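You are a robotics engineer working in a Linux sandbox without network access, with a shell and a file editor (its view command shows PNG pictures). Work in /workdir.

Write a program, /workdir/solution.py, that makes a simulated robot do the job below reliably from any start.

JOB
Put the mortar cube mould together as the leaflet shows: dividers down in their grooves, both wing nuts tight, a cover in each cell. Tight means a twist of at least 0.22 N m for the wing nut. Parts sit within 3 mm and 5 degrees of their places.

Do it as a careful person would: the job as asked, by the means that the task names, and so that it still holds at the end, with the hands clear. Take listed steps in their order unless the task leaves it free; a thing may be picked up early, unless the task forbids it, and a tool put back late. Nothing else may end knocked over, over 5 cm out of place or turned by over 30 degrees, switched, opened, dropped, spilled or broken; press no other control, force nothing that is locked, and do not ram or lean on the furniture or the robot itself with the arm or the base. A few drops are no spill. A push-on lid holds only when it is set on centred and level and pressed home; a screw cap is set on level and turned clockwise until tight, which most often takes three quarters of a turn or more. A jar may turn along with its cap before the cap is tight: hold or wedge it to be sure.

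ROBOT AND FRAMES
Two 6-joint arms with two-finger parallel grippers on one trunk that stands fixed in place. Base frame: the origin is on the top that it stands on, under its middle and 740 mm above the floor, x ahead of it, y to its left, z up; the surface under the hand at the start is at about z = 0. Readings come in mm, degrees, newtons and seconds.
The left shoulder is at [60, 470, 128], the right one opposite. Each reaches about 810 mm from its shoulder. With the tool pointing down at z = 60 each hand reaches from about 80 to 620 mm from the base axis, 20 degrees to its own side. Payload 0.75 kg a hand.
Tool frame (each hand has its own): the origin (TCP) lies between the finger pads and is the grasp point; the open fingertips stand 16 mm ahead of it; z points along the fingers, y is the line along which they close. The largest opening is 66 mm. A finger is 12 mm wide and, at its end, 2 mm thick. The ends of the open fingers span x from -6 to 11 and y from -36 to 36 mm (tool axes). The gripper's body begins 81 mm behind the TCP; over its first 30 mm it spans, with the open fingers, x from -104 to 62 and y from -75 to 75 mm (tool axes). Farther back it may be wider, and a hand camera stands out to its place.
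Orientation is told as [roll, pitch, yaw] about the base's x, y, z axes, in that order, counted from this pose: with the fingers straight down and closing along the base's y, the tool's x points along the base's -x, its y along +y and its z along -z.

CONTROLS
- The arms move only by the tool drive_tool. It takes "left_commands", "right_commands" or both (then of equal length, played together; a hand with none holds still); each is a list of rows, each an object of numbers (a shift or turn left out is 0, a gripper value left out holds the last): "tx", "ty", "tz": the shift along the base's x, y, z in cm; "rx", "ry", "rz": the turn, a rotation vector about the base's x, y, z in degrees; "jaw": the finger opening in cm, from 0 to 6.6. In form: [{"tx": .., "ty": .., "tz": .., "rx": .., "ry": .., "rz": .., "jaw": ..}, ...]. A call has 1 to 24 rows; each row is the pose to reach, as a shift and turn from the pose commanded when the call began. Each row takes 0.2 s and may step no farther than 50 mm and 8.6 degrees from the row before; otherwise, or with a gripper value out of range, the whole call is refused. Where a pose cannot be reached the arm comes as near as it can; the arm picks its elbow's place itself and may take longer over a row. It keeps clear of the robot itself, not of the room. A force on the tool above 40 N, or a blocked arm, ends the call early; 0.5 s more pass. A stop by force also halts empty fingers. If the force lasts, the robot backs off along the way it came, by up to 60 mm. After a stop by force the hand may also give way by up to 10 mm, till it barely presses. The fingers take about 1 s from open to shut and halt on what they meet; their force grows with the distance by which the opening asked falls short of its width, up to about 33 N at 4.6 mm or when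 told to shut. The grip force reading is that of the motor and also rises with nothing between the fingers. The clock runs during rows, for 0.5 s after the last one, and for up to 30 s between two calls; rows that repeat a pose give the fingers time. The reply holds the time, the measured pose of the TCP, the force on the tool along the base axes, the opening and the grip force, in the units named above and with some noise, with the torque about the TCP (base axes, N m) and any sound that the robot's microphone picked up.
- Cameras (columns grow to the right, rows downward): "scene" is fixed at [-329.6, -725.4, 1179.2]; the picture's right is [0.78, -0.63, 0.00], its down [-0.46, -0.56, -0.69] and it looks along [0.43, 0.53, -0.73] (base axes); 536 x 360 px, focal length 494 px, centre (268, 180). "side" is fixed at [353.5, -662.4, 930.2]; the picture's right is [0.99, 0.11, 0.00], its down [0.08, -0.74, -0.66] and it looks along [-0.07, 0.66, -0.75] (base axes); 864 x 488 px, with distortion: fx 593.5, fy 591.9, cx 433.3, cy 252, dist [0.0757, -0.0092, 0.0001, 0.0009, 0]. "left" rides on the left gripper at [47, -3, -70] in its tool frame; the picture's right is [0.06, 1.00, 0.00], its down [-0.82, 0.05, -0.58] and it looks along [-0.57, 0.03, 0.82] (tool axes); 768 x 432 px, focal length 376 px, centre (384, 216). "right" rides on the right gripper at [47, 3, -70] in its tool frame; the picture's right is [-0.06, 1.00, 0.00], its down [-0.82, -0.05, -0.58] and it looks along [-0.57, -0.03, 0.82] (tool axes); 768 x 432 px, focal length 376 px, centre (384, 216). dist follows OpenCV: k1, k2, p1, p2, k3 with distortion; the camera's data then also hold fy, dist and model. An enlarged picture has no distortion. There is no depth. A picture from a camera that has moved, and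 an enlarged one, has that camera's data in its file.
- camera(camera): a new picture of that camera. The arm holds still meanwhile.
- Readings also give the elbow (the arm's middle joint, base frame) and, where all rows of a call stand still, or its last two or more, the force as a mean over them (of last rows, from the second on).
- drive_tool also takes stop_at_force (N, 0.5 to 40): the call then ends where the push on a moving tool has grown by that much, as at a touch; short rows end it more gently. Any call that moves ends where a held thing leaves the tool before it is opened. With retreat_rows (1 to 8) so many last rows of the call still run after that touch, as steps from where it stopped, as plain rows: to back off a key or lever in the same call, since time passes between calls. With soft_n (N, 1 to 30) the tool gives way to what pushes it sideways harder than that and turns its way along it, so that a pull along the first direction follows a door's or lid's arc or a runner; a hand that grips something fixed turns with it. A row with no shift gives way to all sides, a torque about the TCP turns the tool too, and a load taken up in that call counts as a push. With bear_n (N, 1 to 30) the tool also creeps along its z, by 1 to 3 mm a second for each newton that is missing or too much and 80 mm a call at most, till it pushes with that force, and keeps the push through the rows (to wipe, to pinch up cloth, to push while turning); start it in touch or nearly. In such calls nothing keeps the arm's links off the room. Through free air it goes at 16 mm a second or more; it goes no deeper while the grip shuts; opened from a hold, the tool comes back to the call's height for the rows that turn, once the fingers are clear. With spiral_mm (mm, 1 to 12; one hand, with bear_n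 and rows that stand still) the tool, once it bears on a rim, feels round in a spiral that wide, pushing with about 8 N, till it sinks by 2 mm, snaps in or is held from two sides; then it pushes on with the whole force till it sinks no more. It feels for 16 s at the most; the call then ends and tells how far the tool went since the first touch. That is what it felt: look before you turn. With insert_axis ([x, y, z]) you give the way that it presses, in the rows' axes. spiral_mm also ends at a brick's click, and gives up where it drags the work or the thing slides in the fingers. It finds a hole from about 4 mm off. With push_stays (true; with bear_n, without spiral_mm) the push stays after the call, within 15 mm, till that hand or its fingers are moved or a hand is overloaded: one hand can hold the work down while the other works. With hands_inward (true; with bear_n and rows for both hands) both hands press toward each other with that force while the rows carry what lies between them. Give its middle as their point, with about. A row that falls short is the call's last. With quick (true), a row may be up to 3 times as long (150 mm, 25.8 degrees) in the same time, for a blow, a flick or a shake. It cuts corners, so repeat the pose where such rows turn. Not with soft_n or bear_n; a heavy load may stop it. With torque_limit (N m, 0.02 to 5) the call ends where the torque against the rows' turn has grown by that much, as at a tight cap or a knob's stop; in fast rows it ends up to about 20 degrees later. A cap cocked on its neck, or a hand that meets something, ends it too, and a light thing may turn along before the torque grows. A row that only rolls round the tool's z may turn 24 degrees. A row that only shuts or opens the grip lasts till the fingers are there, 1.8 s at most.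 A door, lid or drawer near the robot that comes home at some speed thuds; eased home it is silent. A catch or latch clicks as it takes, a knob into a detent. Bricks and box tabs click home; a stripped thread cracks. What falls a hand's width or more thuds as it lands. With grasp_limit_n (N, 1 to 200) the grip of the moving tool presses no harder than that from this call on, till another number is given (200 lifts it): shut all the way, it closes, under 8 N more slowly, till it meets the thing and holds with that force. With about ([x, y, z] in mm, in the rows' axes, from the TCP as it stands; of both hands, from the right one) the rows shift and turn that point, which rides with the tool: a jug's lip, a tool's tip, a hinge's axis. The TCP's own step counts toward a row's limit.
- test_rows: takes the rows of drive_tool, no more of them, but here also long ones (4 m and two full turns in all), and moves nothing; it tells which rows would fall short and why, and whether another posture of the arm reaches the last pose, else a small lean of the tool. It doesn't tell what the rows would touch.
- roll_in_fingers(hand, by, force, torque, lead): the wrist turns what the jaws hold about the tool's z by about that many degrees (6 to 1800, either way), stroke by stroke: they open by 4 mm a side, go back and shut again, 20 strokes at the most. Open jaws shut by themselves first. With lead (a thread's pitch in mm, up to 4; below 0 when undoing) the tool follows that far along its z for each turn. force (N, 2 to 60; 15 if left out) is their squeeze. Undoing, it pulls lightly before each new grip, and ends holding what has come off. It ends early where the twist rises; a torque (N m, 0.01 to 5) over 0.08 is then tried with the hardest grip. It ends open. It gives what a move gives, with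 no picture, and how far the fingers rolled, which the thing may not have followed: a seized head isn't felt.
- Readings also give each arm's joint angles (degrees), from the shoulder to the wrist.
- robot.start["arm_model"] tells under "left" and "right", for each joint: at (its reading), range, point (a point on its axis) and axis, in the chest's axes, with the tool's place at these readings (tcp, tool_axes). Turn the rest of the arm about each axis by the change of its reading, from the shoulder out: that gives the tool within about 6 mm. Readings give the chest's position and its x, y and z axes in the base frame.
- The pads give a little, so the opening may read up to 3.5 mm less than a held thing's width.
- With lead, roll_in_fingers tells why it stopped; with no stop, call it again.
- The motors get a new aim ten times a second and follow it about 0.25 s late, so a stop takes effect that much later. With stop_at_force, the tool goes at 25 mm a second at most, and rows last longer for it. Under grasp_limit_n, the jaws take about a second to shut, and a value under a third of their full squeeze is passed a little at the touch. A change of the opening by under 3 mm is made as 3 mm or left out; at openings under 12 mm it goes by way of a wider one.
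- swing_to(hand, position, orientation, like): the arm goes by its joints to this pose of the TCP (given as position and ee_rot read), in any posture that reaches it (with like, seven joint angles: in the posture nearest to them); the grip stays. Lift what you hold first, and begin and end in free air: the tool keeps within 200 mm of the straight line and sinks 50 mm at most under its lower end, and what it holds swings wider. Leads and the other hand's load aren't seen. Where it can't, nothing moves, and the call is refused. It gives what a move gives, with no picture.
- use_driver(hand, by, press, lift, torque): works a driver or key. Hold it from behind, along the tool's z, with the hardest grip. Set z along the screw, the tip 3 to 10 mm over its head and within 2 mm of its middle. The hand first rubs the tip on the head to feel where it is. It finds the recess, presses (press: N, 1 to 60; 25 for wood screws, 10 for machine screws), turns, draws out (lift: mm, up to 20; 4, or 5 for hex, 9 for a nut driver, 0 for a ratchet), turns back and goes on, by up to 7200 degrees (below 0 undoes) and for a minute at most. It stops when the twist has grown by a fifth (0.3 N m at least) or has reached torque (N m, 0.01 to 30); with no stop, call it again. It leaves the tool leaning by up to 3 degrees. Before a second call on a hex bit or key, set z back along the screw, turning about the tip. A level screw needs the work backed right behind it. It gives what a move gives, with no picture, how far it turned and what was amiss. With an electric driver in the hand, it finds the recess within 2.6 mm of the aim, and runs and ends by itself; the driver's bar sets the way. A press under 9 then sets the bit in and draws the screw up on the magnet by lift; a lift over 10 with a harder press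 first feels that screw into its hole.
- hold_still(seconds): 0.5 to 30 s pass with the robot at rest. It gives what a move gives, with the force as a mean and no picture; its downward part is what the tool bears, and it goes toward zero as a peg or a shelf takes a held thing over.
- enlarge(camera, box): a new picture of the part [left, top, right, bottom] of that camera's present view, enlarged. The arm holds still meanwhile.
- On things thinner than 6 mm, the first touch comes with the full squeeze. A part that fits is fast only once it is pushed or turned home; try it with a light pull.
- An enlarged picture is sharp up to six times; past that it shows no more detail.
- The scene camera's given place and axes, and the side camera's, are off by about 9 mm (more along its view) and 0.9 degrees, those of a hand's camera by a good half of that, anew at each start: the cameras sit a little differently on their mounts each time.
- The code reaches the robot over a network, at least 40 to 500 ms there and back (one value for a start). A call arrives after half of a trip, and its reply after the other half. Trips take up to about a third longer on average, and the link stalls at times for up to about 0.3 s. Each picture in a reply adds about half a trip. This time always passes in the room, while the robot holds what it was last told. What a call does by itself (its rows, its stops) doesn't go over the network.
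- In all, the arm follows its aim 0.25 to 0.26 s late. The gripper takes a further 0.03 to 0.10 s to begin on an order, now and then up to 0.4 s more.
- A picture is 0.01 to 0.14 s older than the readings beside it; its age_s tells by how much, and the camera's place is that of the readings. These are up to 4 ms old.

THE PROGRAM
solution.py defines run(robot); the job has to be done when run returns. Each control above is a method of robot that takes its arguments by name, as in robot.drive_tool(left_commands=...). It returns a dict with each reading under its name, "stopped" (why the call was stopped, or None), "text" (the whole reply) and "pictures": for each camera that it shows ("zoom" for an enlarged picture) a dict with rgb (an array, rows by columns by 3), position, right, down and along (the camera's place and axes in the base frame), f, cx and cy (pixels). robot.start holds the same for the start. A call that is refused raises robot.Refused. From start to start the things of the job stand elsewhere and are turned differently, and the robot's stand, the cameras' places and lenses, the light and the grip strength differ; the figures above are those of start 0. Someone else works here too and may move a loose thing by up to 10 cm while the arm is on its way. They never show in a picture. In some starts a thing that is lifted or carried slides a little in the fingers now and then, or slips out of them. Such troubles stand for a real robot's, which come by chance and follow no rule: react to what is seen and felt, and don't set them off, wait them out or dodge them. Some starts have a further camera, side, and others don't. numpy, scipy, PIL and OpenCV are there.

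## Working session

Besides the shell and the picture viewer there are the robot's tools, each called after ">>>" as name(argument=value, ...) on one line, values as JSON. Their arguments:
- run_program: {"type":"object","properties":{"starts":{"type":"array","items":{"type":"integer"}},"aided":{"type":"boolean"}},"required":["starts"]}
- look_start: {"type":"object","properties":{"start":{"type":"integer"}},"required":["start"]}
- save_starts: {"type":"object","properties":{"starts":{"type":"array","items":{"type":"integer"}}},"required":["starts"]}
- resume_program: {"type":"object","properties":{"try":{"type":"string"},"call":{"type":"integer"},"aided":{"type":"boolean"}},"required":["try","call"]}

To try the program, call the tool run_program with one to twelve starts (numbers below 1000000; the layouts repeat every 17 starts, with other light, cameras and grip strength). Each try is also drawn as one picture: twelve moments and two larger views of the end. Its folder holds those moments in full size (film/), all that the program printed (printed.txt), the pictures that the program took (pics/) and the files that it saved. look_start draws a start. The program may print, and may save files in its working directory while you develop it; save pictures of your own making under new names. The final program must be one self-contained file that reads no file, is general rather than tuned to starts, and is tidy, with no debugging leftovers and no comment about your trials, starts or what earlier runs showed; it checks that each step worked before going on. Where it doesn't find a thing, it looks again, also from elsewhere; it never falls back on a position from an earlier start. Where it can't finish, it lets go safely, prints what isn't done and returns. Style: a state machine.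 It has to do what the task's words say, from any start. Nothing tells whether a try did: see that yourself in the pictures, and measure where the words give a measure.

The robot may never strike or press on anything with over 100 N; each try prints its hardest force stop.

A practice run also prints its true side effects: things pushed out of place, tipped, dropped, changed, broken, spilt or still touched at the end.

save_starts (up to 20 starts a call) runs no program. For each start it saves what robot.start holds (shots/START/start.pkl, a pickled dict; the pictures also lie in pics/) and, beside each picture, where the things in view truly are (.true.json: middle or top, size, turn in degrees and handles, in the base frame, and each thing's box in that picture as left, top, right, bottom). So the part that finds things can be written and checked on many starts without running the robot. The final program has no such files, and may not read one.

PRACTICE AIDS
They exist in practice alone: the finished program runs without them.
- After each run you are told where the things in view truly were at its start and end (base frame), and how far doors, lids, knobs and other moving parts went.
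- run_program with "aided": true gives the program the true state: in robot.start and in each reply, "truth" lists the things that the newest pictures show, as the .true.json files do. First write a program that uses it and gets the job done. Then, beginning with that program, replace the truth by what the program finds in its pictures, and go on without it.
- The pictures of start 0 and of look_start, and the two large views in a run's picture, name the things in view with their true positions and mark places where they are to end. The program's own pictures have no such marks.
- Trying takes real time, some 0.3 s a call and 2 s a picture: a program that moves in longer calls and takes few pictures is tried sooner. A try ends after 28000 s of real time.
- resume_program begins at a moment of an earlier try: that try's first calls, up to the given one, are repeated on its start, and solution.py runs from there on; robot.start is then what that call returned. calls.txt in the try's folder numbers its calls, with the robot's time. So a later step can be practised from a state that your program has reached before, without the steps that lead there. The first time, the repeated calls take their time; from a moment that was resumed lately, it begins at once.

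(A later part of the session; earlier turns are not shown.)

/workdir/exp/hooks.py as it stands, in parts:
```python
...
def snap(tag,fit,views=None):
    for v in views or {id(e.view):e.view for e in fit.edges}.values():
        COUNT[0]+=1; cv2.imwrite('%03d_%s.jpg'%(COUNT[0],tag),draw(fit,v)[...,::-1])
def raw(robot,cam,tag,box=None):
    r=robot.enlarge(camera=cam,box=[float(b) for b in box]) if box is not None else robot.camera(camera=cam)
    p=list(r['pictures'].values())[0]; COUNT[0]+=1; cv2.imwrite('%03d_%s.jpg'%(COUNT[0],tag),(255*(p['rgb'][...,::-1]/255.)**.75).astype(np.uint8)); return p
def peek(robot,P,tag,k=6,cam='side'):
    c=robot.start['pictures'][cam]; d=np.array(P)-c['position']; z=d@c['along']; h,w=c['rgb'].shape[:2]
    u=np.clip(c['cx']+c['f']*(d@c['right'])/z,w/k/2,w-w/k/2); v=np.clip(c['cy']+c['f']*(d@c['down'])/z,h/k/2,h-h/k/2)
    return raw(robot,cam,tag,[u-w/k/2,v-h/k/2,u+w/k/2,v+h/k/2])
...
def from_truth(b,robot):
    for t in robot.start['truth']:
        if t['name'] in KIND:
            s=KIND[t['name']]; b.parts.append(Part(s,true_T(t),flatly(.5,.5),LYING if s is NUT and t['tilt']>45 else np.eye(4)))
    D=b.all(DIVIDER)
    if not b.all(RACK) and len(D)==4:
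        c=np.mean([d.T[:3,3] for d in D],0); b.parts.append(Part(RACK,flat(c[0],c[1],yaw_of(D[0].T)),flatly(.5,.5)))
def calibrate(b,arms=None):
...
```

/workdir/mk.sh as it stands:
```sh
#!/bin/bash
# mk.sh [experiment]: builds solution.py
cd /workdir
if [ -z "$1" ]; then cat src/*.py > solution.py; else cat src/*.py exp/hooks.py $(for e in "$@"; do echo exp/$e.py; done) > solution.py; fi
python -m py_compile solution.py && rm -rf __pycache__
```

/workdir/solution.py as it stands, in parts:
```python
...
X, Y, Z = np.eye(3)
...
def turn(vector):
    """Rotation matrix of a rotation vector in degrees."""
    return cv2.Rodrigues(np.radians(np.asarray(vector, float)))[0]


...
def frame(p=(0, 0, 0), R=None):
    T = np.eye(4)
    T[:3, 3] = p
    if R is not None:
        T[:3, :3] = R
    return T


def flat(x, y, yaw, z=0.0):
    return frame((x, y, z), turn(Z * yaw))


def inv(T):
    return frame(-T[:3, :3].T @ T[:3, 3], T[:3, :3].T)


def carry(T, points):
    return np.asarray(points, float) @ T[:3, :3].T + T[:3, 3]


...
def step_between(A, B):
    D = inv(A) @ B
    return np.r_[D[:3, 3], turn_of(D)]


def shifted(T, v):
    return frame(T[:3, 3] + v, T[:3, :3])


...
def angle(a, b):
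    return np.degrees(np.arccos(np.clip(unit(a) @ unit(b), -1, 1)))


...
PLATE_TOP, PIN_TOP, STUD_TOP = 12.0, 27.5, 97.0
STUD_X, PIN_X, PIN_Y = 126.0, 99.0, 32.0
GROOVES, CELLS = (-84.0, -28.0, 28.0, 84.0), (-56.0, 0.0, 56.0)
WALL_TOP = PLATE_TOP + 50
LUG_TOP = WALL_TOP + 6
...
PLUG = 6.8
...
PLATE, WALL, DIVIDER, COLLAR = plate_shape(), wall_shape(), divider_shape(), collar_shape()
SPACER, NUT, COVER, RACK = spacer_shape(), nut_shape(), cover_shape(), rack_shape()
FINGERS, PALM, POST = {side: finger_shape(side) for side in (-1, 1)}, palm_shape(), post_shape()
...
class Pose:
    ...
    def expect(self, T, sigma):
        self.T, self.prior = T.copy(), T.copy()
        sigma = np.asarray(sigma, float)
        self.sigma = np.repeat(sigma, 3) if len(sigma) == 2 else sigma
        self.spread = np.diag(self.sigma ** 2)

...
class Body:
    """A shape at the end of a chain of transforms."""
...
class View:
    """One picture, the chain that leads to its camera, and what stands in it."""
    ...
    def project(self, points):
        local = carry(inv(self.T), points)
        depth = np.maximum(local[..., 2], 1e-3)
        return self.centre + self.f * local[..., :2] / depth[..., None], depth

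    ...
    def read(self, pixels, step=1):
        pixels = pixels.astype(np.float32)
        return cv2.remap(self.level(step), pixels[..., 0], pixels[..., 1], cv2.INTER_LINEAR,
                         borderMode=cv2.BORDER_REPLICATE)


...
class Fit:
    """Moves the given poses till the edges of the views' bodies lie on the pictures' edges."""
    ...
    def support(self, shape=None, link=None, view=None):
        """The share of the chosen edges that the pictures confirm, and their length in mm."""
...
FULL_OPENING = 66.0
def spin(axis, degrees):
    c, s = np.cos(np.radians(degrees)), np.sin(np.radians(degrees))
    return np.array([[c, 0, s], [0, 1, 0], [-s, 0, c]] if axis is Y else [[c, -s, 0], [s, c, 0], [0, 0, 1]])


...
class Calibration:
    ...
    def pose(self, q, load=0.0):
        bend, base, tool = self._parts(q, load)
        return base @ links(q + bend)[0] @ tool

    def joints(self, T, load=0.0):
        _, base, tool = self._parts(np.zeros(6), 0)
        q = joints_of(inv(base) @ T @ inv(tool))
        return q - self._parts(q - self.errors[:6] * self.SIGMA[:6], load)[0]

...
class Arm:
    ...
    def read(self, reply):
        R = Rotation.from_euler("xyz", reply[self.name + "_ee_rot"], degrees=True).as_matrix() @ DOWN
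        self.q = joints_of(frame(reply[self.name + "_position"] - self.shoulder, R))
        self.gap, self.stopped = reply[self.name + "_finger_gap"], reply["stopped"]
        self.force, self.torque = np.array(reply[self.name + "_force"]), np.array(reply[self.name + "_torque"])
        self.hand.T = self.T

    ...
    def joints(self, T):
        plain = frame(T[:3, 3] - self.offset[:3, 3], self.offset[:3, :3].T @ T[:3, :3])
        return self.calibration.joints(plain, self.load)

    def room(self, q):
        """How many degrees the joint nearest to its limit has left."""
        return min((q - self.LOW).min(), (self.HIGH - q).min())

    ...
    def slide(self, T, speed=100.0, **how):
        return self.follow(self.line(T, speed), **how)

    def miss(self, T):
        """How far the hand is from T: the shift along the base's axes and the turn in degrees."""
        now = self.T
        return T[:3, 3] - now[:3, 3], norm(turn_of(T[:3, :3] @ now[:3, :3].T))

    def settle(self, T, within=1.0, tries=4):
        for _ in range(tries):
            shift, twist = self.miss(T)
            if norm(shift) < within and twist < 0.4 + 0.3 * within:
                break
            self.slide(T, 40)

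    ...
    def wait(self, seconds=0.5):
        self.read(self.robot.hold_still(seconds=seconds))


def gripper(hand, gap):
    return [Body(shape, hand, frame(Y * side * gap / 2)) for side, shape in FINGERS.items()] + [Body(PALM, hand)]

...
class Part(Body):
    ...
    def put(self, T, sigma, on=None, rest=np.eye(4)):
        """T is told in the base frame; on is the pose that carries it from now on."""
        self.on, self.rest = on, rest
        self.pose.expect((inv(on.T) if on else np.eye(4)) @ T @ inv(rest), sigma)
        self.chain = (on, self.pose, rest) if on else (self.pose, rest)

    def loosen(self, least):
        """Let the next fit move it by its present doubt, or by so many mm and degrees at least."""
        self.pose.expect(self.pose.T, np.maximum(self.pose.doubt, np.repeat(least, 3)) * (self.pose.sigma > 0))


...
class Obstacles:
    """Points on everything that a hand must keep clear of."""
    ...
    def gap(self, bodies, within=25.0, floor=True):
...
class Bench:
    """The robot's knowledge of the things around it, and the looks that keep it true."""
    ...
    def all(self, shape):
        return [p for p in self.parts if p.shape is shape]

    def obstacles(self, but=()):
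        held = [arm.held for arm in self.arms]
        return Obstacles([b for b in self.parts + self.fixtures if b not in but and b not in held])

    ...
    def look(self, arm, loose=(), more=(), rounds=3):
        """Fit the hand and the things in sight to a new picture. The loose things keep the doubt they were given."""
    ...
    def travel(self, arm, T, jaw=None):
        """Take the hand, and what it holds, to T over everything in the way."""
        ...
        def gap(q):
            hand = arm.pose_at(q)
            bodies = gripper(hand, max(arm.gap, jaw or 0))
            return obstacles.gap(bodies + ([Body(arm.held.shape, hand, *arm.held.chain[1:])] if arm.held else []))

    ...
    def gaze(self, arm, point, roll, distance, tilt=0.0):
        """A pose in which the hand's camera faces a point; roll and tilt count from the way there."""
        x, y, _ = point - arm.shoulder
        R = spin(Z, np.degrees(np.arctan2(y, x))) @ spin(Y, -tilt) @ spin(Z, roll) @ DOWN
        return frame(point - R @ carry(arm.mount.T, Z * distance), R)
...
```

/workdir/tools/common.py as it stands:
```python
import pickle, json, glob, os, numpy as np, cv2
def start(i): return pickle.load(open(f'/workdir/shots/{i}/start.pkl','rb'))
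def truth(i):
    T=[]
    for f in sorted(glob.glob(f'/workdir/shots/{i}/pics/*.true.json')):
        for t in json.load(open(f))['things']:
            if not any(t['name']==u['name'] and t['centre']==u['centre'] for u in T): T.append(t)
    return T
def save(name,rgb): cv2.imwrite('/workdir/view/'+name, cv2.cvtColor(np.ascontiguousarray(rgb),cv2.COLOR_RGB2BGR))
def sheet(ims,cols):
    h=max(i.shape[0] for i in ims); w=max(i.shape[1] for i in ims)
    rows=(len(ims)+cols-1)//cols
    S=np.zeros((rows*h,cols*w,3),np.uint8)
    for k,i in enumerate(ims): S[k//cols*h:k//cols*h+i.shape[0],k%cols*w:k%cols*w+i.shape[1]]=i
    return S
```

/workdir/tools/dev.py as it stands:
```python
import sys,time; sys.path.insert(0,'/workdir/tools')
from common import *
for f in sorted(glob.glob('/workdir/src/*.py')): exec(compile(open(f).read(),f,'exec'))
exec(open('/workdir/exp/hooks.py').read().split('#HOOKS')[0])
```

>>> run_program(starts=[2], aided=true)

```text
start 2: the program ran to its end; ended at 410 s after 230 calls; force stops 0; side effects: none; picture: runs/010_start2/film.png
truly, at the start (base frame, mm): mould plate middle [345.0, 42.0, 49.0], turned 88.0 degrees; mould wall middle [493.0, 240.0, 25.0], turned -100.0 degrees; mould wall middle [475.0, -25.0, 25.0], turned 87.0 degrees; divider middle [231.0, 402.0, 31.0], turned -71.0 degrees; divider middle [243.0, 368.0, 31.0], turned -71.0 degrees; divider middle [255.0, 334.0, 31.0], turned -71.0 degrees; divider middle [267.0, 300.0, 31.0], turned -71.0 degrees; filling collar middle [391.0, -209.0, 10.0], turned 169.0 degrees; spacer middle [230.0, 215.0, 10.0], turned 120.0 degrees; spacer middle [186.0, -112.0, 10.0], turned -54.0 degrees; cell cover middle [403.0, 310.0, 20.0], turned 8.0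 degrees; cell cover middle [269.0, 485.0, 20.0], turned -111.0 degrees; cell cover middle [448.0, 521.0, 20.0], turned -17.0 degrees; wing nut middle [242.0, -32.0, 9.0], turned -150.0 degrees; wing nut middle [189.0, 114.0, 9.0], turned 159.0 degrees; pier brick middle [438.0, -359.0, 17.0], turned 93.0 degrees
truly, at the end (base frame, mm): mould plate middle [345.0, 42.0, 49.0], turned 88.0 degrees; mould wall middle [493.0, 240.0, 25.0], turned -100.0 degrees; mould wall middle [475.0, -25.0, 25.0], turned 87.0 degrees; divider middle [231.0, 402.0, 31.0], turned -71.0 degrees; divider middle [243.0, 368.0, 31.0], turned -71.0 degrees; divider middle [255.0, 334.0, 31.0], turned -71.0 degrees; divider middle [267.0, 300.0, 31.0], turned -71.0 degrees; filling collar middle [391.0, -209.0, 10.0], turned 169.0 degrees; spacer middle [230.0, 215.0, 10.0], turned 120.0 degrees; spacer middle [186.0, -112.0, 10.0], turned -54.0 degrees; cell cover middle [403.0, 310.0, 20.0], turned 8.0 degrees; cell cover middle [269.0, 485.0, 20.0], turned -111.0 degrees; cell cover middle [448.0, 521.0, 20.0], turned -17.0 degrees; wing nut middle [242.0, -32.0, 9.0], turned -150.0 degrees; wing nut middle [189.0, 114.0, 9.0], turned 159.0 degrees; arch brick middle [250.0, -490.0, 28.0], turned -86.0 degrees
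.48 -3.27] [-0.75  0.35  0.36] [0.42 0.68 0.91] [ 0.08  0.1  -2.97]
travel [0.43 0.6  4.47] 0.44313895140603426
settle [-0.36 -1.44  0.25] [0.83 0.17 0.11] [-0.77 -1.15  0.13] [ 0.02  0.16 -0.19] 0.12
settle [ 1.29 -0.91  0.51] [0.09 0.26 0.22] [ 0.6  -0.12  0.06] [ 0.59 -0.23 -0.04] 0.12
settle [ 0.99 -0.8  -0.1 ] [0.49 0.1  0.1 ] [ 0.04 -0.19  0.39] [ 1.64  0.83 -0.3 ] 0.26
settle [-0.42  1.91  1.39] [ 0.06  0.12 -1.24] [ 0.81  1.11 -1.58] [-0.47  0.5  -1.31] 0.48
settle [-0.33 -0.35 -1.08] [ 0.57 -0.64 -0.26] [ 0.68 -0.63 -0.43] [ 0.57 -0.53 -0.56] 0.10
descend [0.25 0.28 0.23] [ 0.41 -0.13 -0.91] [-0.81 -0.26 -0.21] [-0.72 -1.14 -0.34] [0.85 0.47 0.41]
descend [-0.1   0.12  0.21] [ 0.17 -0.18 -1.11] [ 0.27  0.21 -0.81] [-0.76 -0.8  -0.63] [0.92 1.44 1.44]
descend [ 0.51  0.61 -0.32] [-0.7   0.03 -0.45] [ 0.23  0.52 -0.29] [ 0.85 -0.19  0.65] [-0.42 -0.47  0.37]
travel [ 0.49 -1.85 -3.13] 0.5971064092978369
settle [-0.52  1.34  0.82] [-0.61  0.63  1.13] [-0.99  0.02 -0.98] [-0.03  1.24  2.41] 0.25
settle [-1.87 -0.85  1.77] [-0.69  0.94 -3.47] [-1.28 -0.45 -0.33] [-0.32  1.67  1.46] 0.34
settle [ 0.19  0.39 -2.21] [-0.63  0.4   3.37] [ 0.29 -0.13 -1.93] [ 0.29  0.09 -0.9 ] 0.16
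settle [0.03 0.28 1.61] [-0.95 -0.55  0.18] [-0.27  0.67  0.89] [-0.05 -0.44  0.2 ] 0.14
settle [-0.88  0.59 -0.92] [-0.96 -0.8   0.84] [-0.88  0.39  0.39] [-0.58  0.    0.31] 0.31
descend [-0.45 -0.17 -1.13] [-1.06 -0.55 -0.63] [-0.2   0.36  1.14] [-0.02  0.17 -0.27] [ 0.77  0.01 -0.3 ]
descend [-0.16 -0.01 -1.95] [0.61 0.04 1.1 ] [-0.01  0.03  2.05] [ 0.79 -0.45 -2.5 ] [ 0.07 -0.92  1.4 ]
descend [0.49 0.29 1.76] [ 2.07  0.73 -0.86] [-0.93 -0.    1.41] [ 0.56  0.03 -1.02] [-0.07 -0.25 -0.35]
travel [-0.51 -0.83  0.26] 0.10651127530436347
settle [ 0.8   1.83 -0.28] [-0.67 -0.72 -0.38] [-0.27 -0.32  0.92] [ 0.3  -0.65  0.09] 0.22
settle [1.42 0.58 0.53] [-0.58  0.34 -2.14] [ 0.61 -0.28 -0.53] [-0.68 -0.88 -2.63] 0.32
settle [-0.16 -0.15 -0.66] [ 0.33  0.37 -0.45] [-0.06 -0.03  0.36] [-0.46  0.48  0.35] 0.08
settle [0.45 1.2  1.23] [-1.21 -0.65 -1.68] [0.46 0.69 0.54] [0.57 0.18 0.45] 0.12
settle [0.14 0.54 0.07] [ 0.   -0.31  0.07] [-0.1  -0.31 -0.03] [-0.39  0.1  -0.13] 0.18
descend [-0.72 -0.7  -0.95] [0.96 0.72 0.87] [0.07 0.41 0.06] [-0.3   0.39 -0.33] [-0.35 -0.07  0.77]
descend [-0.26 -0.33 -0.03] [-0.24 -0.65 -0.62] [-0.08  0.21  1.4 ] [ 0.98 -1.07  0.  ] [-0.6   1.38  1.33]
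descend [-0.12  0.32  0.17] [0.39 0.9  0.36] [0.48 0.4  0.08] [-0.77 -1.05 -0.21] [0.46 0.12 0.38]
```

```bash
cd /workdir; head -22 runs/010_start2/printed.txt
```

```text
left mount [ 1.44  2.93 -3.43  0.05  0.16 -0.49] [0.22 0.23 0.14 0.16 0.13 0.06] [  0.95 553.67]
left miss [-1.37 -0.26  0.88 -0.3   0.4   0.07] fix [-0.06 -8.24 -1.54  1.96 -3.58  2.78] [   0.79 5509.91] 0.7s
left miss [ 0.83 -1.31  0.52  0.09 -0.1  -0.12] fix [ 4.27  2.    6.24  0.43 -0.24  0.13] [   0.81 4835.33] 0.8s
left miss [-0.59  0.69 -0.98  0.09 -0.11  0.2 ] fix [-0.7   0.56  1.03 -0.02 -0.47 -0.1 ] [   0.88 4312.77] 0.6s
left miss [ 0.05  0.04  1.05  0.17 -0.03 -0.15] fix [-1.17  0.54 -0.34  0.06  0.11  0.1 ] [   0.86 3920.5 ] 0.7s
left miss [-0.65  0.83  6.84 -0.61 -0.97  0.1 ] fix [ 0.24 -1.1  -0.1  -0.41  0.12 -0.07] [   0.78 2538.73] 0.6s
left miss [-0.85  2.23 -7.16  0.71  0.99 -0.11] fix [-0.8  -0.07  1.22 -0.02 -0.08  0.19] [   0.86 2793.07] 0.6s
left miss [-1.33  0.05  1.4   0.13 -0.22 -0.17] fix [-0.32 -0.09 -0.28  0.15  0.06  0.01] [   0.75 3144.4 ] 0.7s
right mount [ 1.91  2.46  1.89 -0.07 -0.03  0.43] [0.21 0.21 0.13 0.16 0.13 0.06] [  0.99 540.44]
right miss [-1.15 -0.34  2.11 -0.2   0.3   0.16] fix [-4.37 -2.85  0.53  3.44 -0.65  1.99] [   0.89 3654.15] 0.6s
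right miss [ 0.99 -0.   -1.71  0.13 -0.16 -0.04] fix [ 0.57 -1.89 -0.02 -0.03 -0.26  0.  ] [   0.87 3473.44] 0.6s
right miss [ 0.27  0.16  0.11 -0.12 -0.01  0.01] fix [ 0.27 -0.38  0.32 -0.15 -0.13  0.07] [   0.8  4161.61] 0.7s
right miss [-0.5  -0.17  1.13  0.24 -0.   -0.38] fix [-0.26 -0.07  0.07 -0.13  0.05 -0.09] [   0.76 4242.49] 0.8s
right miss [ 0.29  1.09 -2.19  0.12  0.29  0.36] fix [ 0.91 -0.89 -0.13 -0.03 -0.05 -0.02] [   0.94 2797.26] 0.6s
right miss [ 1.48 -0.82  2.2  -0.04 -0.14  0.01] fix [ 0.25  0.06  0.77 -0.16 -0.2   0.  ] [   0.82 2865.36] 0.6s
right miss [ 0.91  1.14 -1.14 -0.03  0.12  0.02] fix [-0.21  0.5  -0.39  0.14 -0.08 -0.01] [   0.96 1979.57] 0.6s
travel [ 0.95 -1.54 -3.6 ] 0.29713708656454246
settle [-1.49  0.39 -0.36] [-1.   -0.6   2.01] [-0.09 -1.   -0.46] [ 0.52 -0.49 -0.15] 0.18
settle [-1.19  0.12  3.62] [ 0.38 -0.67 -1.31] [ 0.68  0.43 -1.35] [ 0.99 -0.06 -1.1 ] 0.17
settle [ 0.63 -1.47  0.19] [ 0.33  0.11 -1.06] [ 0.14  0.52 -0.98] [-0.17  0.11 -0.87] 0.20
settle [ 1.4   0.53 -0.21] [0.3  0.92 0.76] [ 1.22 -0.07 -0.16] [0.59 0.62 1.49] 0.06
settle [-0.18  0.1   1.74] [ 0.02 -0.19  2.84] [-0.37 -0.21 -0.56] [ 0.14 -0.8  -0.06] 0.17
```

```bash
cd /workdir
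cat > src/f_plan.py <<'E'

# ---------------------------------------------------------------- how to take a part

PAD = np.array([4.0, 0, 8])
APPROACH = 45.0


class Grip:
    """A way to hold a part: the hand's pose in the part's frame, and the width between the pads."""

    def __init__(self, point, closing, tilt, width, slack, cost):
        along = turn(closing * tilt) @ -Z
        R = np.c_[np.cross(closing, along), closing, along]
        self.T, self.width, self.opening = frame(point - R @ PAD, R), width, min(width + slack, FULL_OPENING)
        self.cost = cost + (tilt / 25) ** 2


def grips_of(shape):
    def family(point, headings, width, slack, tilts=range(-50, 51, 10), cost=0.0):
        return [Grip(np.array(point, float), spin(Z, heading) @ X, tilt, width, slack, cost)
                for heading in headings for tilt in tilts]

    if shape is WALL:
        return family((0, 0, 34), (90, 270), 14, 16)
    if shape is DIVIDER:
        return family((0, 0, 39), (0, 180), 6, 13) + family((0, 0, 43), (90, 270), 57, 9, cost=1.5)
    if shape is COLLAR:
        return [g for side in (-1, 1) for g in family((0, side * 31.45, 12), (90, 270), 4, 16)]
    if shape is SPACER:
        return family((0, 0, 12), range(0, 360, 20), 22, 16)
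    if shape is COVER:
        return family((0, 0, 31), range(0, 360, 30), 20, 18)
    return family((0, 0, 19), (0, 180), 44, 14, range(-55, 56, 5))


GRIPS = {shape: grips_of(shape) for shape in (WALL, DIVIDER, COLLAR, SPACER, COVER, NUT)}


class Seat:
    """Where a part is to go: its poses that count as right, and how far below its entry it rests."""

    def __init__(self, poses, depth, on=None):
        self.poses, self.depth, self.on = poses, depth, on

    def places(self):
        return [self.on.T @ T if self.on else T for T in self.poses]


class Planner:
    """Chooses the arm, the grip and the pose at the seat that leave the most room."""

    def __init__(self, bench, part):
        self.bench, self.part = bench, part
        self.obstacles, self.own = bench.obstacles(but=[part]), Obstacles([Body(part.shape, np.eye(4))])
        self.grips = [g for g in GRIPS[part.shape] if self.own.gap([Body(PALM, g.T)], floor=False) > 5]

    def strain(self, arm, grip, hands):
        """The cost of having the open hand at each of these poses; infinite where it cannot be."""
        cost = 0.0
        for hand in hands:
            q = arm.joints(hand)
            if arm.room(q) < 0:
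                return np.inf
            cost = max(cost, (8 / (q[2] - 20)) ** 2 + 3 / (arm.room(q) + 3) + (8 / q[4]) ** 2)
        for hand in hands:
            *fingers, palm = gripper(hand, grip.opening)
            gaps = self.obstacles.gap(fingers, floor=False), self.obstacles.gap([palm])
            if gaps[0] < 1.5 or gaps[1] < 5 or min(carry(f.T, f.shape.points)[:, 2].min() for f in fingers) < 0.5:
                return np.inf
            cost += (3 / gaps[0]) ** 2 / len(hands) + (12 / gaps[1]) ** 2 / len(hands)
        return cost

    def taking(self, arm, grip, T):
        hand = T @ grip.T
        return self.strain(arm, grip, [hand, hand @ frame(-Z * 20), hand @ frame(-Z * APPROACH)])

    def setting(self, arm, grip, T, depth):
        hand = T @ grip.T
        low = shifted(hand, Z * self.early(grip))
        return self.strain(arm, grip, [low, shifted(hand, Z * (depth + 8)), low @ frame(-Z * 30)])

    def early(self, grip):
        """How far above its seat the part is let go."""
        return 18.0 if self.part.shape is DIVIDER and grip.width > 50 else 0.0

    def best(self, T, seat, bound=np.inf):
        """The cheapest (cost, arm, grip, number of the seat's pose) from the pose T to the seat."""
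        best, places = (bound, None, None, None), seat.places()
        for grip in sorted(self.grips, key=lambda g: g.cost):
            for arm in self.bench.arms:
                if grip.cost < best[0] and (cost := grip.cost + self.taking(arm, grip, T)) < best[0]:
                    for number, place in enumerate(places):
                        total = cost + self.setting(arm, grip, place, seat.depth)
                        if total < best[0]:
                            best = total, arm, grip, number
        return best
E
cat > exp/skills.py <<'E'
def half_turns(x,y,z,step): return [flat(x,y,a,z) for a in range(0,360,step)]
def seats(plate):
    on=plate.pose
    return dict(walls=[Seat([flat(0,s*PIN_Y,90-90*s,PLATE_TOP)],PIN_TOP-PLATE_TOP,on) for s in (1,-1)],
      dividers=[Seat(half_turns(x,0,PLATE_TOP,180),50,on) for x in GROOVES],
      collar=[Seat(half_turns(0,0,WALL_TOP,180),STUD_TOP-WALL_TOP,on)],
      spacers=[Seat(half_turns(s*STUD_X,0,LUG_TOP,20),STUD_TOP-LUG_TOP,on) for s in (1,-1)],
      covers=[Seat(half_turns(x,0,WALL_TOP-PLUG,90),20+PLUG,on) for x in CELLS])
def scene_view(b,P,k=6):
    c=b.robot.start['pictures']['scene']; v=View(c,b.overhead); h,w=c['rgb'].shape[:2]; u,vv=v.project(np.array([P]))[0][0]
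    u=np.clip(u,w/k/2,w-w/k/2); vv=np.clip(vv,h/k/2,h-h/k/2)
    v=View(b.robot.enlarge(camera='scene',box=[float(x) for x in(u-w/k/2,vv-h/k/2,u+w/k/2,vv+h/k/2)])['pictures']['zoom'],b.overhead); v.bodies=list(b.parts); v.screens=[x for a in b.arms for x in gripper(a.hand,a.gap)]+b.fixtures
    return v
def fit_scene(b):
    P=b.all(PLATE)[0].T[:3,3]; f=Fit([scene_view(b,P,2.5),scene_view(b,P,5)],[b.overhead],rounds=4); print('scene',step_between(b.overhead.prior,b.overhead.T),np.array(f.support()))
def pick(b,arm,part,grip):
    b.travel(arm,part.T@grip.T@frame(-Z*APPROACH),grip.opening)
    part.loosen((1.5,1.5)); was=part.T; f=b.look(arm,[part]); snap('pre',f); print(' look',step_between(was,part.T),np.array(f.support(link=part.pose)))
    T=part.T@grip.T
    arm.slide(T@frame(-Z*12),100); arm.settle(T@frame(-Z*12),1.2,2); arm.slide(T,50); arm.settle(T,1.5,2); print(' at',*arm.miss(T))
    arm.grip(0); arm.wait(); print(' gap',arm.gap,'miss',*arm.miss(T))
    arm.held=part; part.put(arm.T@inv(grip.T),(2,3),arm.hand)
    arm.slide(shifted(arm.T,Z*25),60); print(' F',arm.force)
    was=part.pose.T; f=b.look(arm,[part]); snap('held',f); print(' held',step_between(was,part.pose.T),part.pose.doubt,np.array(f.support(link=part.pose)),'gap',arm.gap)
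def hover(b,arm,part,T,tag='hover'):
    part.loosen((.7,1.)); was=part.pose.T; h=arm.T
    b.overhead.expect(b.overhead.T,(.5,.03))
    sv=scene_view(b,part.T[:3,3],4 if part.shape.radius>80 else 6)
    f=b.look(arm,[part],[sv]); snap(tag,f); print(' ',tag,step_between(was,part.pose.T),part.pose.doubt,'hand',step_between(h,arm.T),np.array(f.support(link=part.pose)),np.array(f.support(view=sv)),'off',step_between(T,part.T))
def insert(b,arm,part,seat,n,early=0,grip=None):
    hand=lambda z:shifted(seat.places()[n],Z*z)@inv(inv(arm.T)@part.T)
    off=lambda:step_between(seat.places()[n],part.T)
    b.travel(arm,hand(seat.depth+10)); hover(b,arm,part,seat.places()[n])
    for k in range(4):
        arm.slide(hand(seat.depth+5),30); arm.settle(hand(seat.depth+5),.7,2)
        if k==0: hover(b,arm,part,seat.places()[n])
        arm.slide(hand(seat.depth+1),20,relax=False); print('  entry',off())
        arm.slide(hand(seat.depth-8),15,relax=False,free=False); print('  in',off(),arm.force)
        if off()[2]<seat.depth-4: break
    else: peek(b.robot,part.T[:3,3],'blocked')
    arm.slide(hand(early-3),30,relax=False,free=False); print('  down',off(),arm.force)
    hover(b,arm,part,seat.places()[n],'down')
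    arm.grip(grip.opening); arm.held=None; part.put(seat.places()[n],(1,1),seat.on)
    arm.slide(arm.T@frame(-Z*45),60); f=b.look(arm,[part]); snap('after',f); print('  after',off(),np.array(f.support(link=part.pose))); part.fitted=True
def do(b,shape,seat):
    t=time.time(); plans=[(Planner(b,p).best(p.T,seat),p) for p in b.all(shape) if not p.fitted]
    (cost,arm,grip,n),part=min(plans,key=lambda x:x[0][0])
    if arm is None: print('no plan',shape.name); return
    print(shape.name,arm.name,'cost %.1f'%cost,'w',grip.width,'tilt %.0f'%angle(grip.T[:3,2],-Z),'plan %.1fs'%(time.time()-t))
    for other in b.arms:
        if other is not arm and abs(other.q[0])>10: b.travel(other,b.gaze(other,np.array([500,470*other.side,0]),0,400))
    pick(b,arm,part,grip); insert(b,arm,part,seat,n,Planner(b,part).early(grip),grip)
E
cat > exp/e6.py <<'E'
def run(robot):
    b=Bench(robot); from_truth(b,robot); calibrate(b); fit_scene(b); S=seats(b.all(PLATE)[0])
    for s in S['walls']: do(b,WALL,s)
    for s in S['dividers']: do(b,DIVIDER,s)
    for s in S['collar']: do(b,COLLAR,s)
    for s in S['spacers']: do(b,SPACER,s)
    for s in S['covers']: do(b,COVER,s)
E
cat > tools/t8.py <<'E'
from dev import *
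exec(open('/workdir/exp/skills.py').read())
class Rb: pass
for i in range(17):
    r=Rb(); r.start=start(i); r.start['truth']=truth(i); b=Bench(r); from_truth(b,r); S=seats(b.all(PLATE)[0]); out=''; t=time.time()
    for shape,key in ((WALL,'walls'),(DIVIDER,'dividers'),(COLLAR,'collar'),(SPACER,'spacers'),(COVER,'covers')):
        out+=' |'
        for seat in S[key]:
            plans=[(Planner(b,p).best(p.T,seat),p) for p in b.all(shape) if not p.fitted]
            (cost,arm,grip,n),part=min(plans,key=lambda x:x[0][0])
            out+=' --' if arm is None else ' %s%.0f%s(%.1f)'%(arm.name[0],angle(grip.T[:3,2],-Z),'e'*(grip.width>50),cost)
            part.put(seat.places()[n or 0],(1,1),seat.on); part.fitted=True
    print(i,out,'%.0fs'%(time.time()-t))
E
cd tools; OMP_NUM_THREADS=1 python t8.py
```

```text
Traceback (most recent call last):
  File "/workdir/tools/t8.py", line 5, in <module>
    r=Rb(); r.start=start(i); r.start['truth']=truth(i); b=Bench(r); from_truth(b,r); S=seats(b.all(PLATE)[0]); out=''; t=time.time()
                                                                     ^^^^^^^^^^
NameError: name 'from_truth' is not defined
```

```bash
cd /workdir/tools; sed -i "s/.read().split('#HOOKS')\[0\])/.read())/" dev.py; OMP_NUM_THREADS=1 python t8.py
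```

```text
0  | l0(0.7) l10(0.9) | l20(1.8) l0(0.8) l0(0.8) l20(1.8) | r30(2.8) | r0(1.0) l10(1.1) | l0(0.7) l0(0.7) l0(0.8) 22s
1  | l0(0.7) l30(2.8) | l20(1.8) l0(0.7) l0(0.7) l20(1.8) | r30(3.0) | r10(1.1) l40(4.8) | l0(0.7) l0(0.7) l0(0.8) 15s
2  | l0(0.7) -- | l20(1.9) l0(0.8) l0(0.8) l20(1.8) | r10(1.3) | l0(0.9) r0(0.9) | l10(1.0) l0(0.7) l0(0.8) 17s
3  | l0(0.7) r10(0.9) | l20(1.8) l0(0.7) l0(0.8) l20(1.8) | r10(1.3) | r10(1.1) l10(1.3) | l0(0.7) l0(0.7) l0(0.9) 10s
4  | l0(0.7) r30(2.5) | l20(1.8) l0(0.7) l0(0.8) l20(1.9) | r30(3.0) | r0(1.0) l0(0.9) | l0(0.7) l0(0.7) l0(0.8) 18s
5  | l0(0.7) l0(0.7) | l20(1.8) l0(0.7) l0(0.7) l20(1.8) | r30(2.8) | r0(1.0) l0(0.9) | l0(0.7) l0(0.7) l0(0.8) 20s
6  | l0(0.7) l20(2.0) | l20(1.8) l0(0.7) l0(0.7) l20(1.7) | r30(3.2) | l0(1.0) -- | l0(0.7) l0(0.7) l0(0.8) 14s
7  | l0(0.7) l10(1.0) | l20(1.8) l0(0.7) l0(0.8) l20(1.8) | r20(1.7) | r0(0.9) l10(1.1) | l0(0.7) l0(0.7) l0(0.8) 16s
8  | l0(0.7) l0(0.8) | l20(1.8) l0(0.8) l0(0.8) l20(1.8) | l20(2.1) | l0(0.9) l40(4.0) | l0(0.7) l0(0.7) l10(0.9) 11s
9  | l0(0.7) r10(1.3) | l20(1.8) l0(0.8) l0(0.9) l20(1.9) | r10(1.3) | r0(0.9) l0(0.9) | l0(0.7) l0(0.8) l10(1.0) 15s
10  | l0(0.7) -- | l20(1.8) l0(0.7) l0(0.7) l20(1.8) | l0(0.9) | l10(1.1) r40(3.5) | l0(0.7) l0(0.7) l0(0.8) 12s
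11  | l0(0.8) r20(2.0) | l20(1.8) l0(0.8) l0(0.8) l20(2.0) | r30(2.8) | l0(1.0) l10(1.1) | l0(0.7) l0(0.7) l0(0.8) 15s
12  | l0(0.7) r10(1.1) | l20(1.8) l0(0.7) l0(0.8) l20(1.9) | r10(1.6) | r0(0.9) l20(2.1) | l0(0.7) l0(0.7) l0(0.9) 16s
13  | l0(0.7) r10(1.3) | l20(1.8) l0(0.7) l0(0.8) l20(1.9) | r20(1.7) | r0(1.0) l10(1.1) | l0(0.7) l0(0.7) l0(0.9) 16s
14  | l0(0.7) r20(1.5) | l20(1.9) l0(0.7) l0(0.7) l20(1.8) | r0(0.9) | l0(0.9) r10(1.7) | l0(0.7) l0(0.7) l0(0.8) 14s
15  | l0(0.7) r10(1.2) | l20(1.8) l0(0.7) l0(0.8) l20(1.8) | r20(1.7) | r0(0.9) r50(7.7) | l0(0.7) l0(0.8) l0(1.0) 15s
16  | l0(0.7) r20(2.0) | l20(1.8) l0(0.7) l0(0.7) l20(1.7) | r20(2.1) | r0(0.9) l0(0.9) | l0(0.7) l0(0.7) l0(0.8) 17s
```

```bash
cd /workdir; ./mk.sh skills e6
```

```text
(no output)
```

>>> run_program(starts=[5], aided=true)

```text
start 5: the program ran to its end; ended at 748 s after 396 calls; force stops 1, the hardest at 47 N; side effects: none; picture: runs/011_start5/film.png
truly, at the start (base frame, mm): mould plate middle [350.0, 113.0, 49.0], turned -88.0 degrees; mould wall middle [476.0, 132.0, 25.0], turned 74.0 degrees; mould wall middle [189.0, 149.0, 25.0], turned 98.0 degrees; divider middle [269.0, 404.0, 31.0], turned -94.0 degrees; divider middle [266.0, 368.0, 31.0], turned -94.0 degrees; divider middle [264.0, 332.0, 31.0], turned -94.0 degrees; divider middle [261.0, 297.0, 31.0], turned -94.0 degrees; filling collar middle [377.0, -190.0, 10.0], turned 0.0 degrees; spacer middle [65.0, 225.0, 10.0], turned 165.0 degrees; spacer middle [256.0, -289.0, 10.0], turned -63.0 degrees; cell cover middle [365.0, 359.0, 20.0], turned 50.0 degrees; cell cover middle [333.0, 531.0, 20.0], turned 25.0 degrees; cell cover middle [492.0, 368.0, 20.0], turned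 143.0 degrees; wing nut middle [111.0, 33.0, 9.0], turned -1.0 degrees; wing nut middle [180.0, -32.0, 9.0], turned -66.0 degrees; pier brick middle [438.0, -359.0, 17.0], turned 93.0 degrees
truly, at the end (base frame, mm): mould plate middle [350.0, 113.0, 49.0], turned -88.0 degrees; mould wall middle [318.0, 111.0, 39.0], turned 91.0 degrees; mould wall middle [382.0, 113.0, 39.0], turned -88.0 degrees; divider middle [353.0, 28.0, 39.0], turned 92.0 degrees; divider middle [348.0, 196.0, 39.0], turned -88.0 degrees; divider middle [350.0, 84.0, 39.0], turned 92.0 degrees; divider middle [349.0, 140.0, 39.0], turned -88.0 degrees; filling collar middle [351.0, 113.0, 74.0], turned -88.0 degrees; spacer middle [65.0, 225.0, 10.0], turned 165.0 degrees; spacer middle [353.0, -13.0, 80.0], turned 90.0 degrees; cell cover middle [351.0, 113.0, 78.0], turned 92.0 degrees; cell cover middle [352.0, 55.0, 78.0], turned -178.0 degrees; cell cover middle [349.0, 168.0, 78.0], turned -89.0 degrees; wing nut middle [111.0, 33.0, 9.0], turned -1.0 degrees; wing nut middle [180.0, -32.0, 9.0], turned -66.0 degrees; arch brick middle [250.0, -490.0, 28.0], turned -86.0 degrees
2.18  0.19  0.44] [0.06 0.09 0.11 0.18 0.15 0.24] hand [-0.1  -0.06 -0.33 -0.04  0.03  0.02] [  0.7  350.12] [   0.83 2383.32] off [ 0.35  1.29  1.05 -1.83  0.11  0.5 ]
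  after [ 0.85  1.01  1.51 -0.73 -0.09  0.09] [  0.61 318.57]
cover left cost 0.7 w 20 tilt 0 plan 1.3s
 look [ 0.55  0.74  0.    0.    0.   -0.12] [  0.75 370.39]
 at [-0.13 -0.37 -0.2 ] 0.280970590603767
 gap 18.5 miss [-0.4   0.86 -0.26] 0.13806024877407208
 F [ 2.2 -0.5 -1.2]
 held [ 0.27  0.23 -0.97  0.69 -0.56 -0.02] [0.06 0.08 0.16 0.24 0.17 0.19] [  0.66 255.91] gap 18.5
  hover [ 0.2   0.31 -0.15  0.69 -0.01  0.27] [0.05 0.06 0.1  0.16 0.14 0.13] hand [ 0.53 -0.02  2.03  1.02 -0.56  0.15] [  0.71 656.32] [   0.79 2393.48] off [ 1.27 -0.35 34.44  0.1   0.98 -0.  ]
  hover [-0.03 -0.01 -0.06 -0.29 -0.   -0.28] [0.05 0.06 0.1  0.16 0.14 0.13] hand [-0.08 -0.1  -0.14  0.02 -0.03 -0.02] [  0.72 655.63] [   0.8  2469.23] off [ 0.65  1.72 30.11 -0.14 -0.21 -0.7 ]
  entry [-3.06  0.21 29.4  -0.04  0.51 -0.11]
  in [ 0.3  -0.87 17.13 -0.16 -0.17  0.3 ] [-2.8  2.5  1.7]
  down [-0.03 -1.    1.02 -0.22  0.05  0.25] [ 6.6 -5.7 15.6]
  down [ 0.12 -0.2   0.25  2.13 -0.13  0.53] [0.06 0.09 0.12 0.18 0.15 0.23] hand [-0.19  0.28  0.02 -0.02  0.08  0.03] [  0.63 389.29] [   0.84 2370.04] off [ 0.38 -1.33  1.25  1.99 -0.09  0.75]
  after [-0.03 -1.55  1.05  0.7   0.26 -0.03] [  0.62 368.56]
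cover left cost 0.8 w 20 tilt 0 plan 0.7s
 look [0.37 0.87 0.   0.   0.   0.09] [  0.75 366.64]
 at [0.98 0.16 0.15] 0.1734327412587279
 gap 18.5 miss [ 1.05 -0.37  0.02] 0.14371465831097796
 F [ 3.7 -0.5 -1.4]
 held [ 0.98  0.11 -0.6  -0.94  0.51  0.05] [0.08 0.06 0.16 0.17 0.21 0.2 ] [  0.66 252.42] gap 18.5
  hover [ 0.35 -0.02 -0.24  1.07 -0.04 -0.39] [0.06 0.06 0.1  0.16 0.17 0.14] hand [-0.   -0.34 -1.11 -0.06 -0.09 -0.07] [  0.65 591.16] [   0.81 1862.88] off [-0.16 -1.26 39.07  1.24  0.01 -0.05]
  hover [-0.13  0.03 -0.15 -0.21 -0.27  0.16] [0.06 0.06 0.1  0.16 0.18 0.14] hand [-0.09 -0.27 -0.1  -0.05  0.02 -0.05] [  0.63 579.67] [   0.79 1883.26] off [ 0.49  0.07 30.98 -0.11 -0.4   0.07]
  entry [-0.81 -0.16 27.98 -0.19  0.2  -0.08]
  in [ 0.56  0.55 17.81  0.12 -0.02 -0.07] [ 3.4 -4.1  6.2]
  down [ 0.16  1.59  0.79  0.54  0.15 -0.03] [  6.7 -10.3  16.7]
  down [ 0.15 -0.17 -0.04 -0.42  2.06  0.67] [0.09 0.07 0.15 0.19 0.23 0.24] hand [ 0.12  0.2  -0.3   0.04  0.02  0.06] [  0.43 256.28] [   0.79 1555.69] off [0.17 1.59 1.06 0.08 2.23 0.59]
  after [ 0.3   1.07  0.69 -0.82  0.73  0.12] [  0.46 348.23]
```

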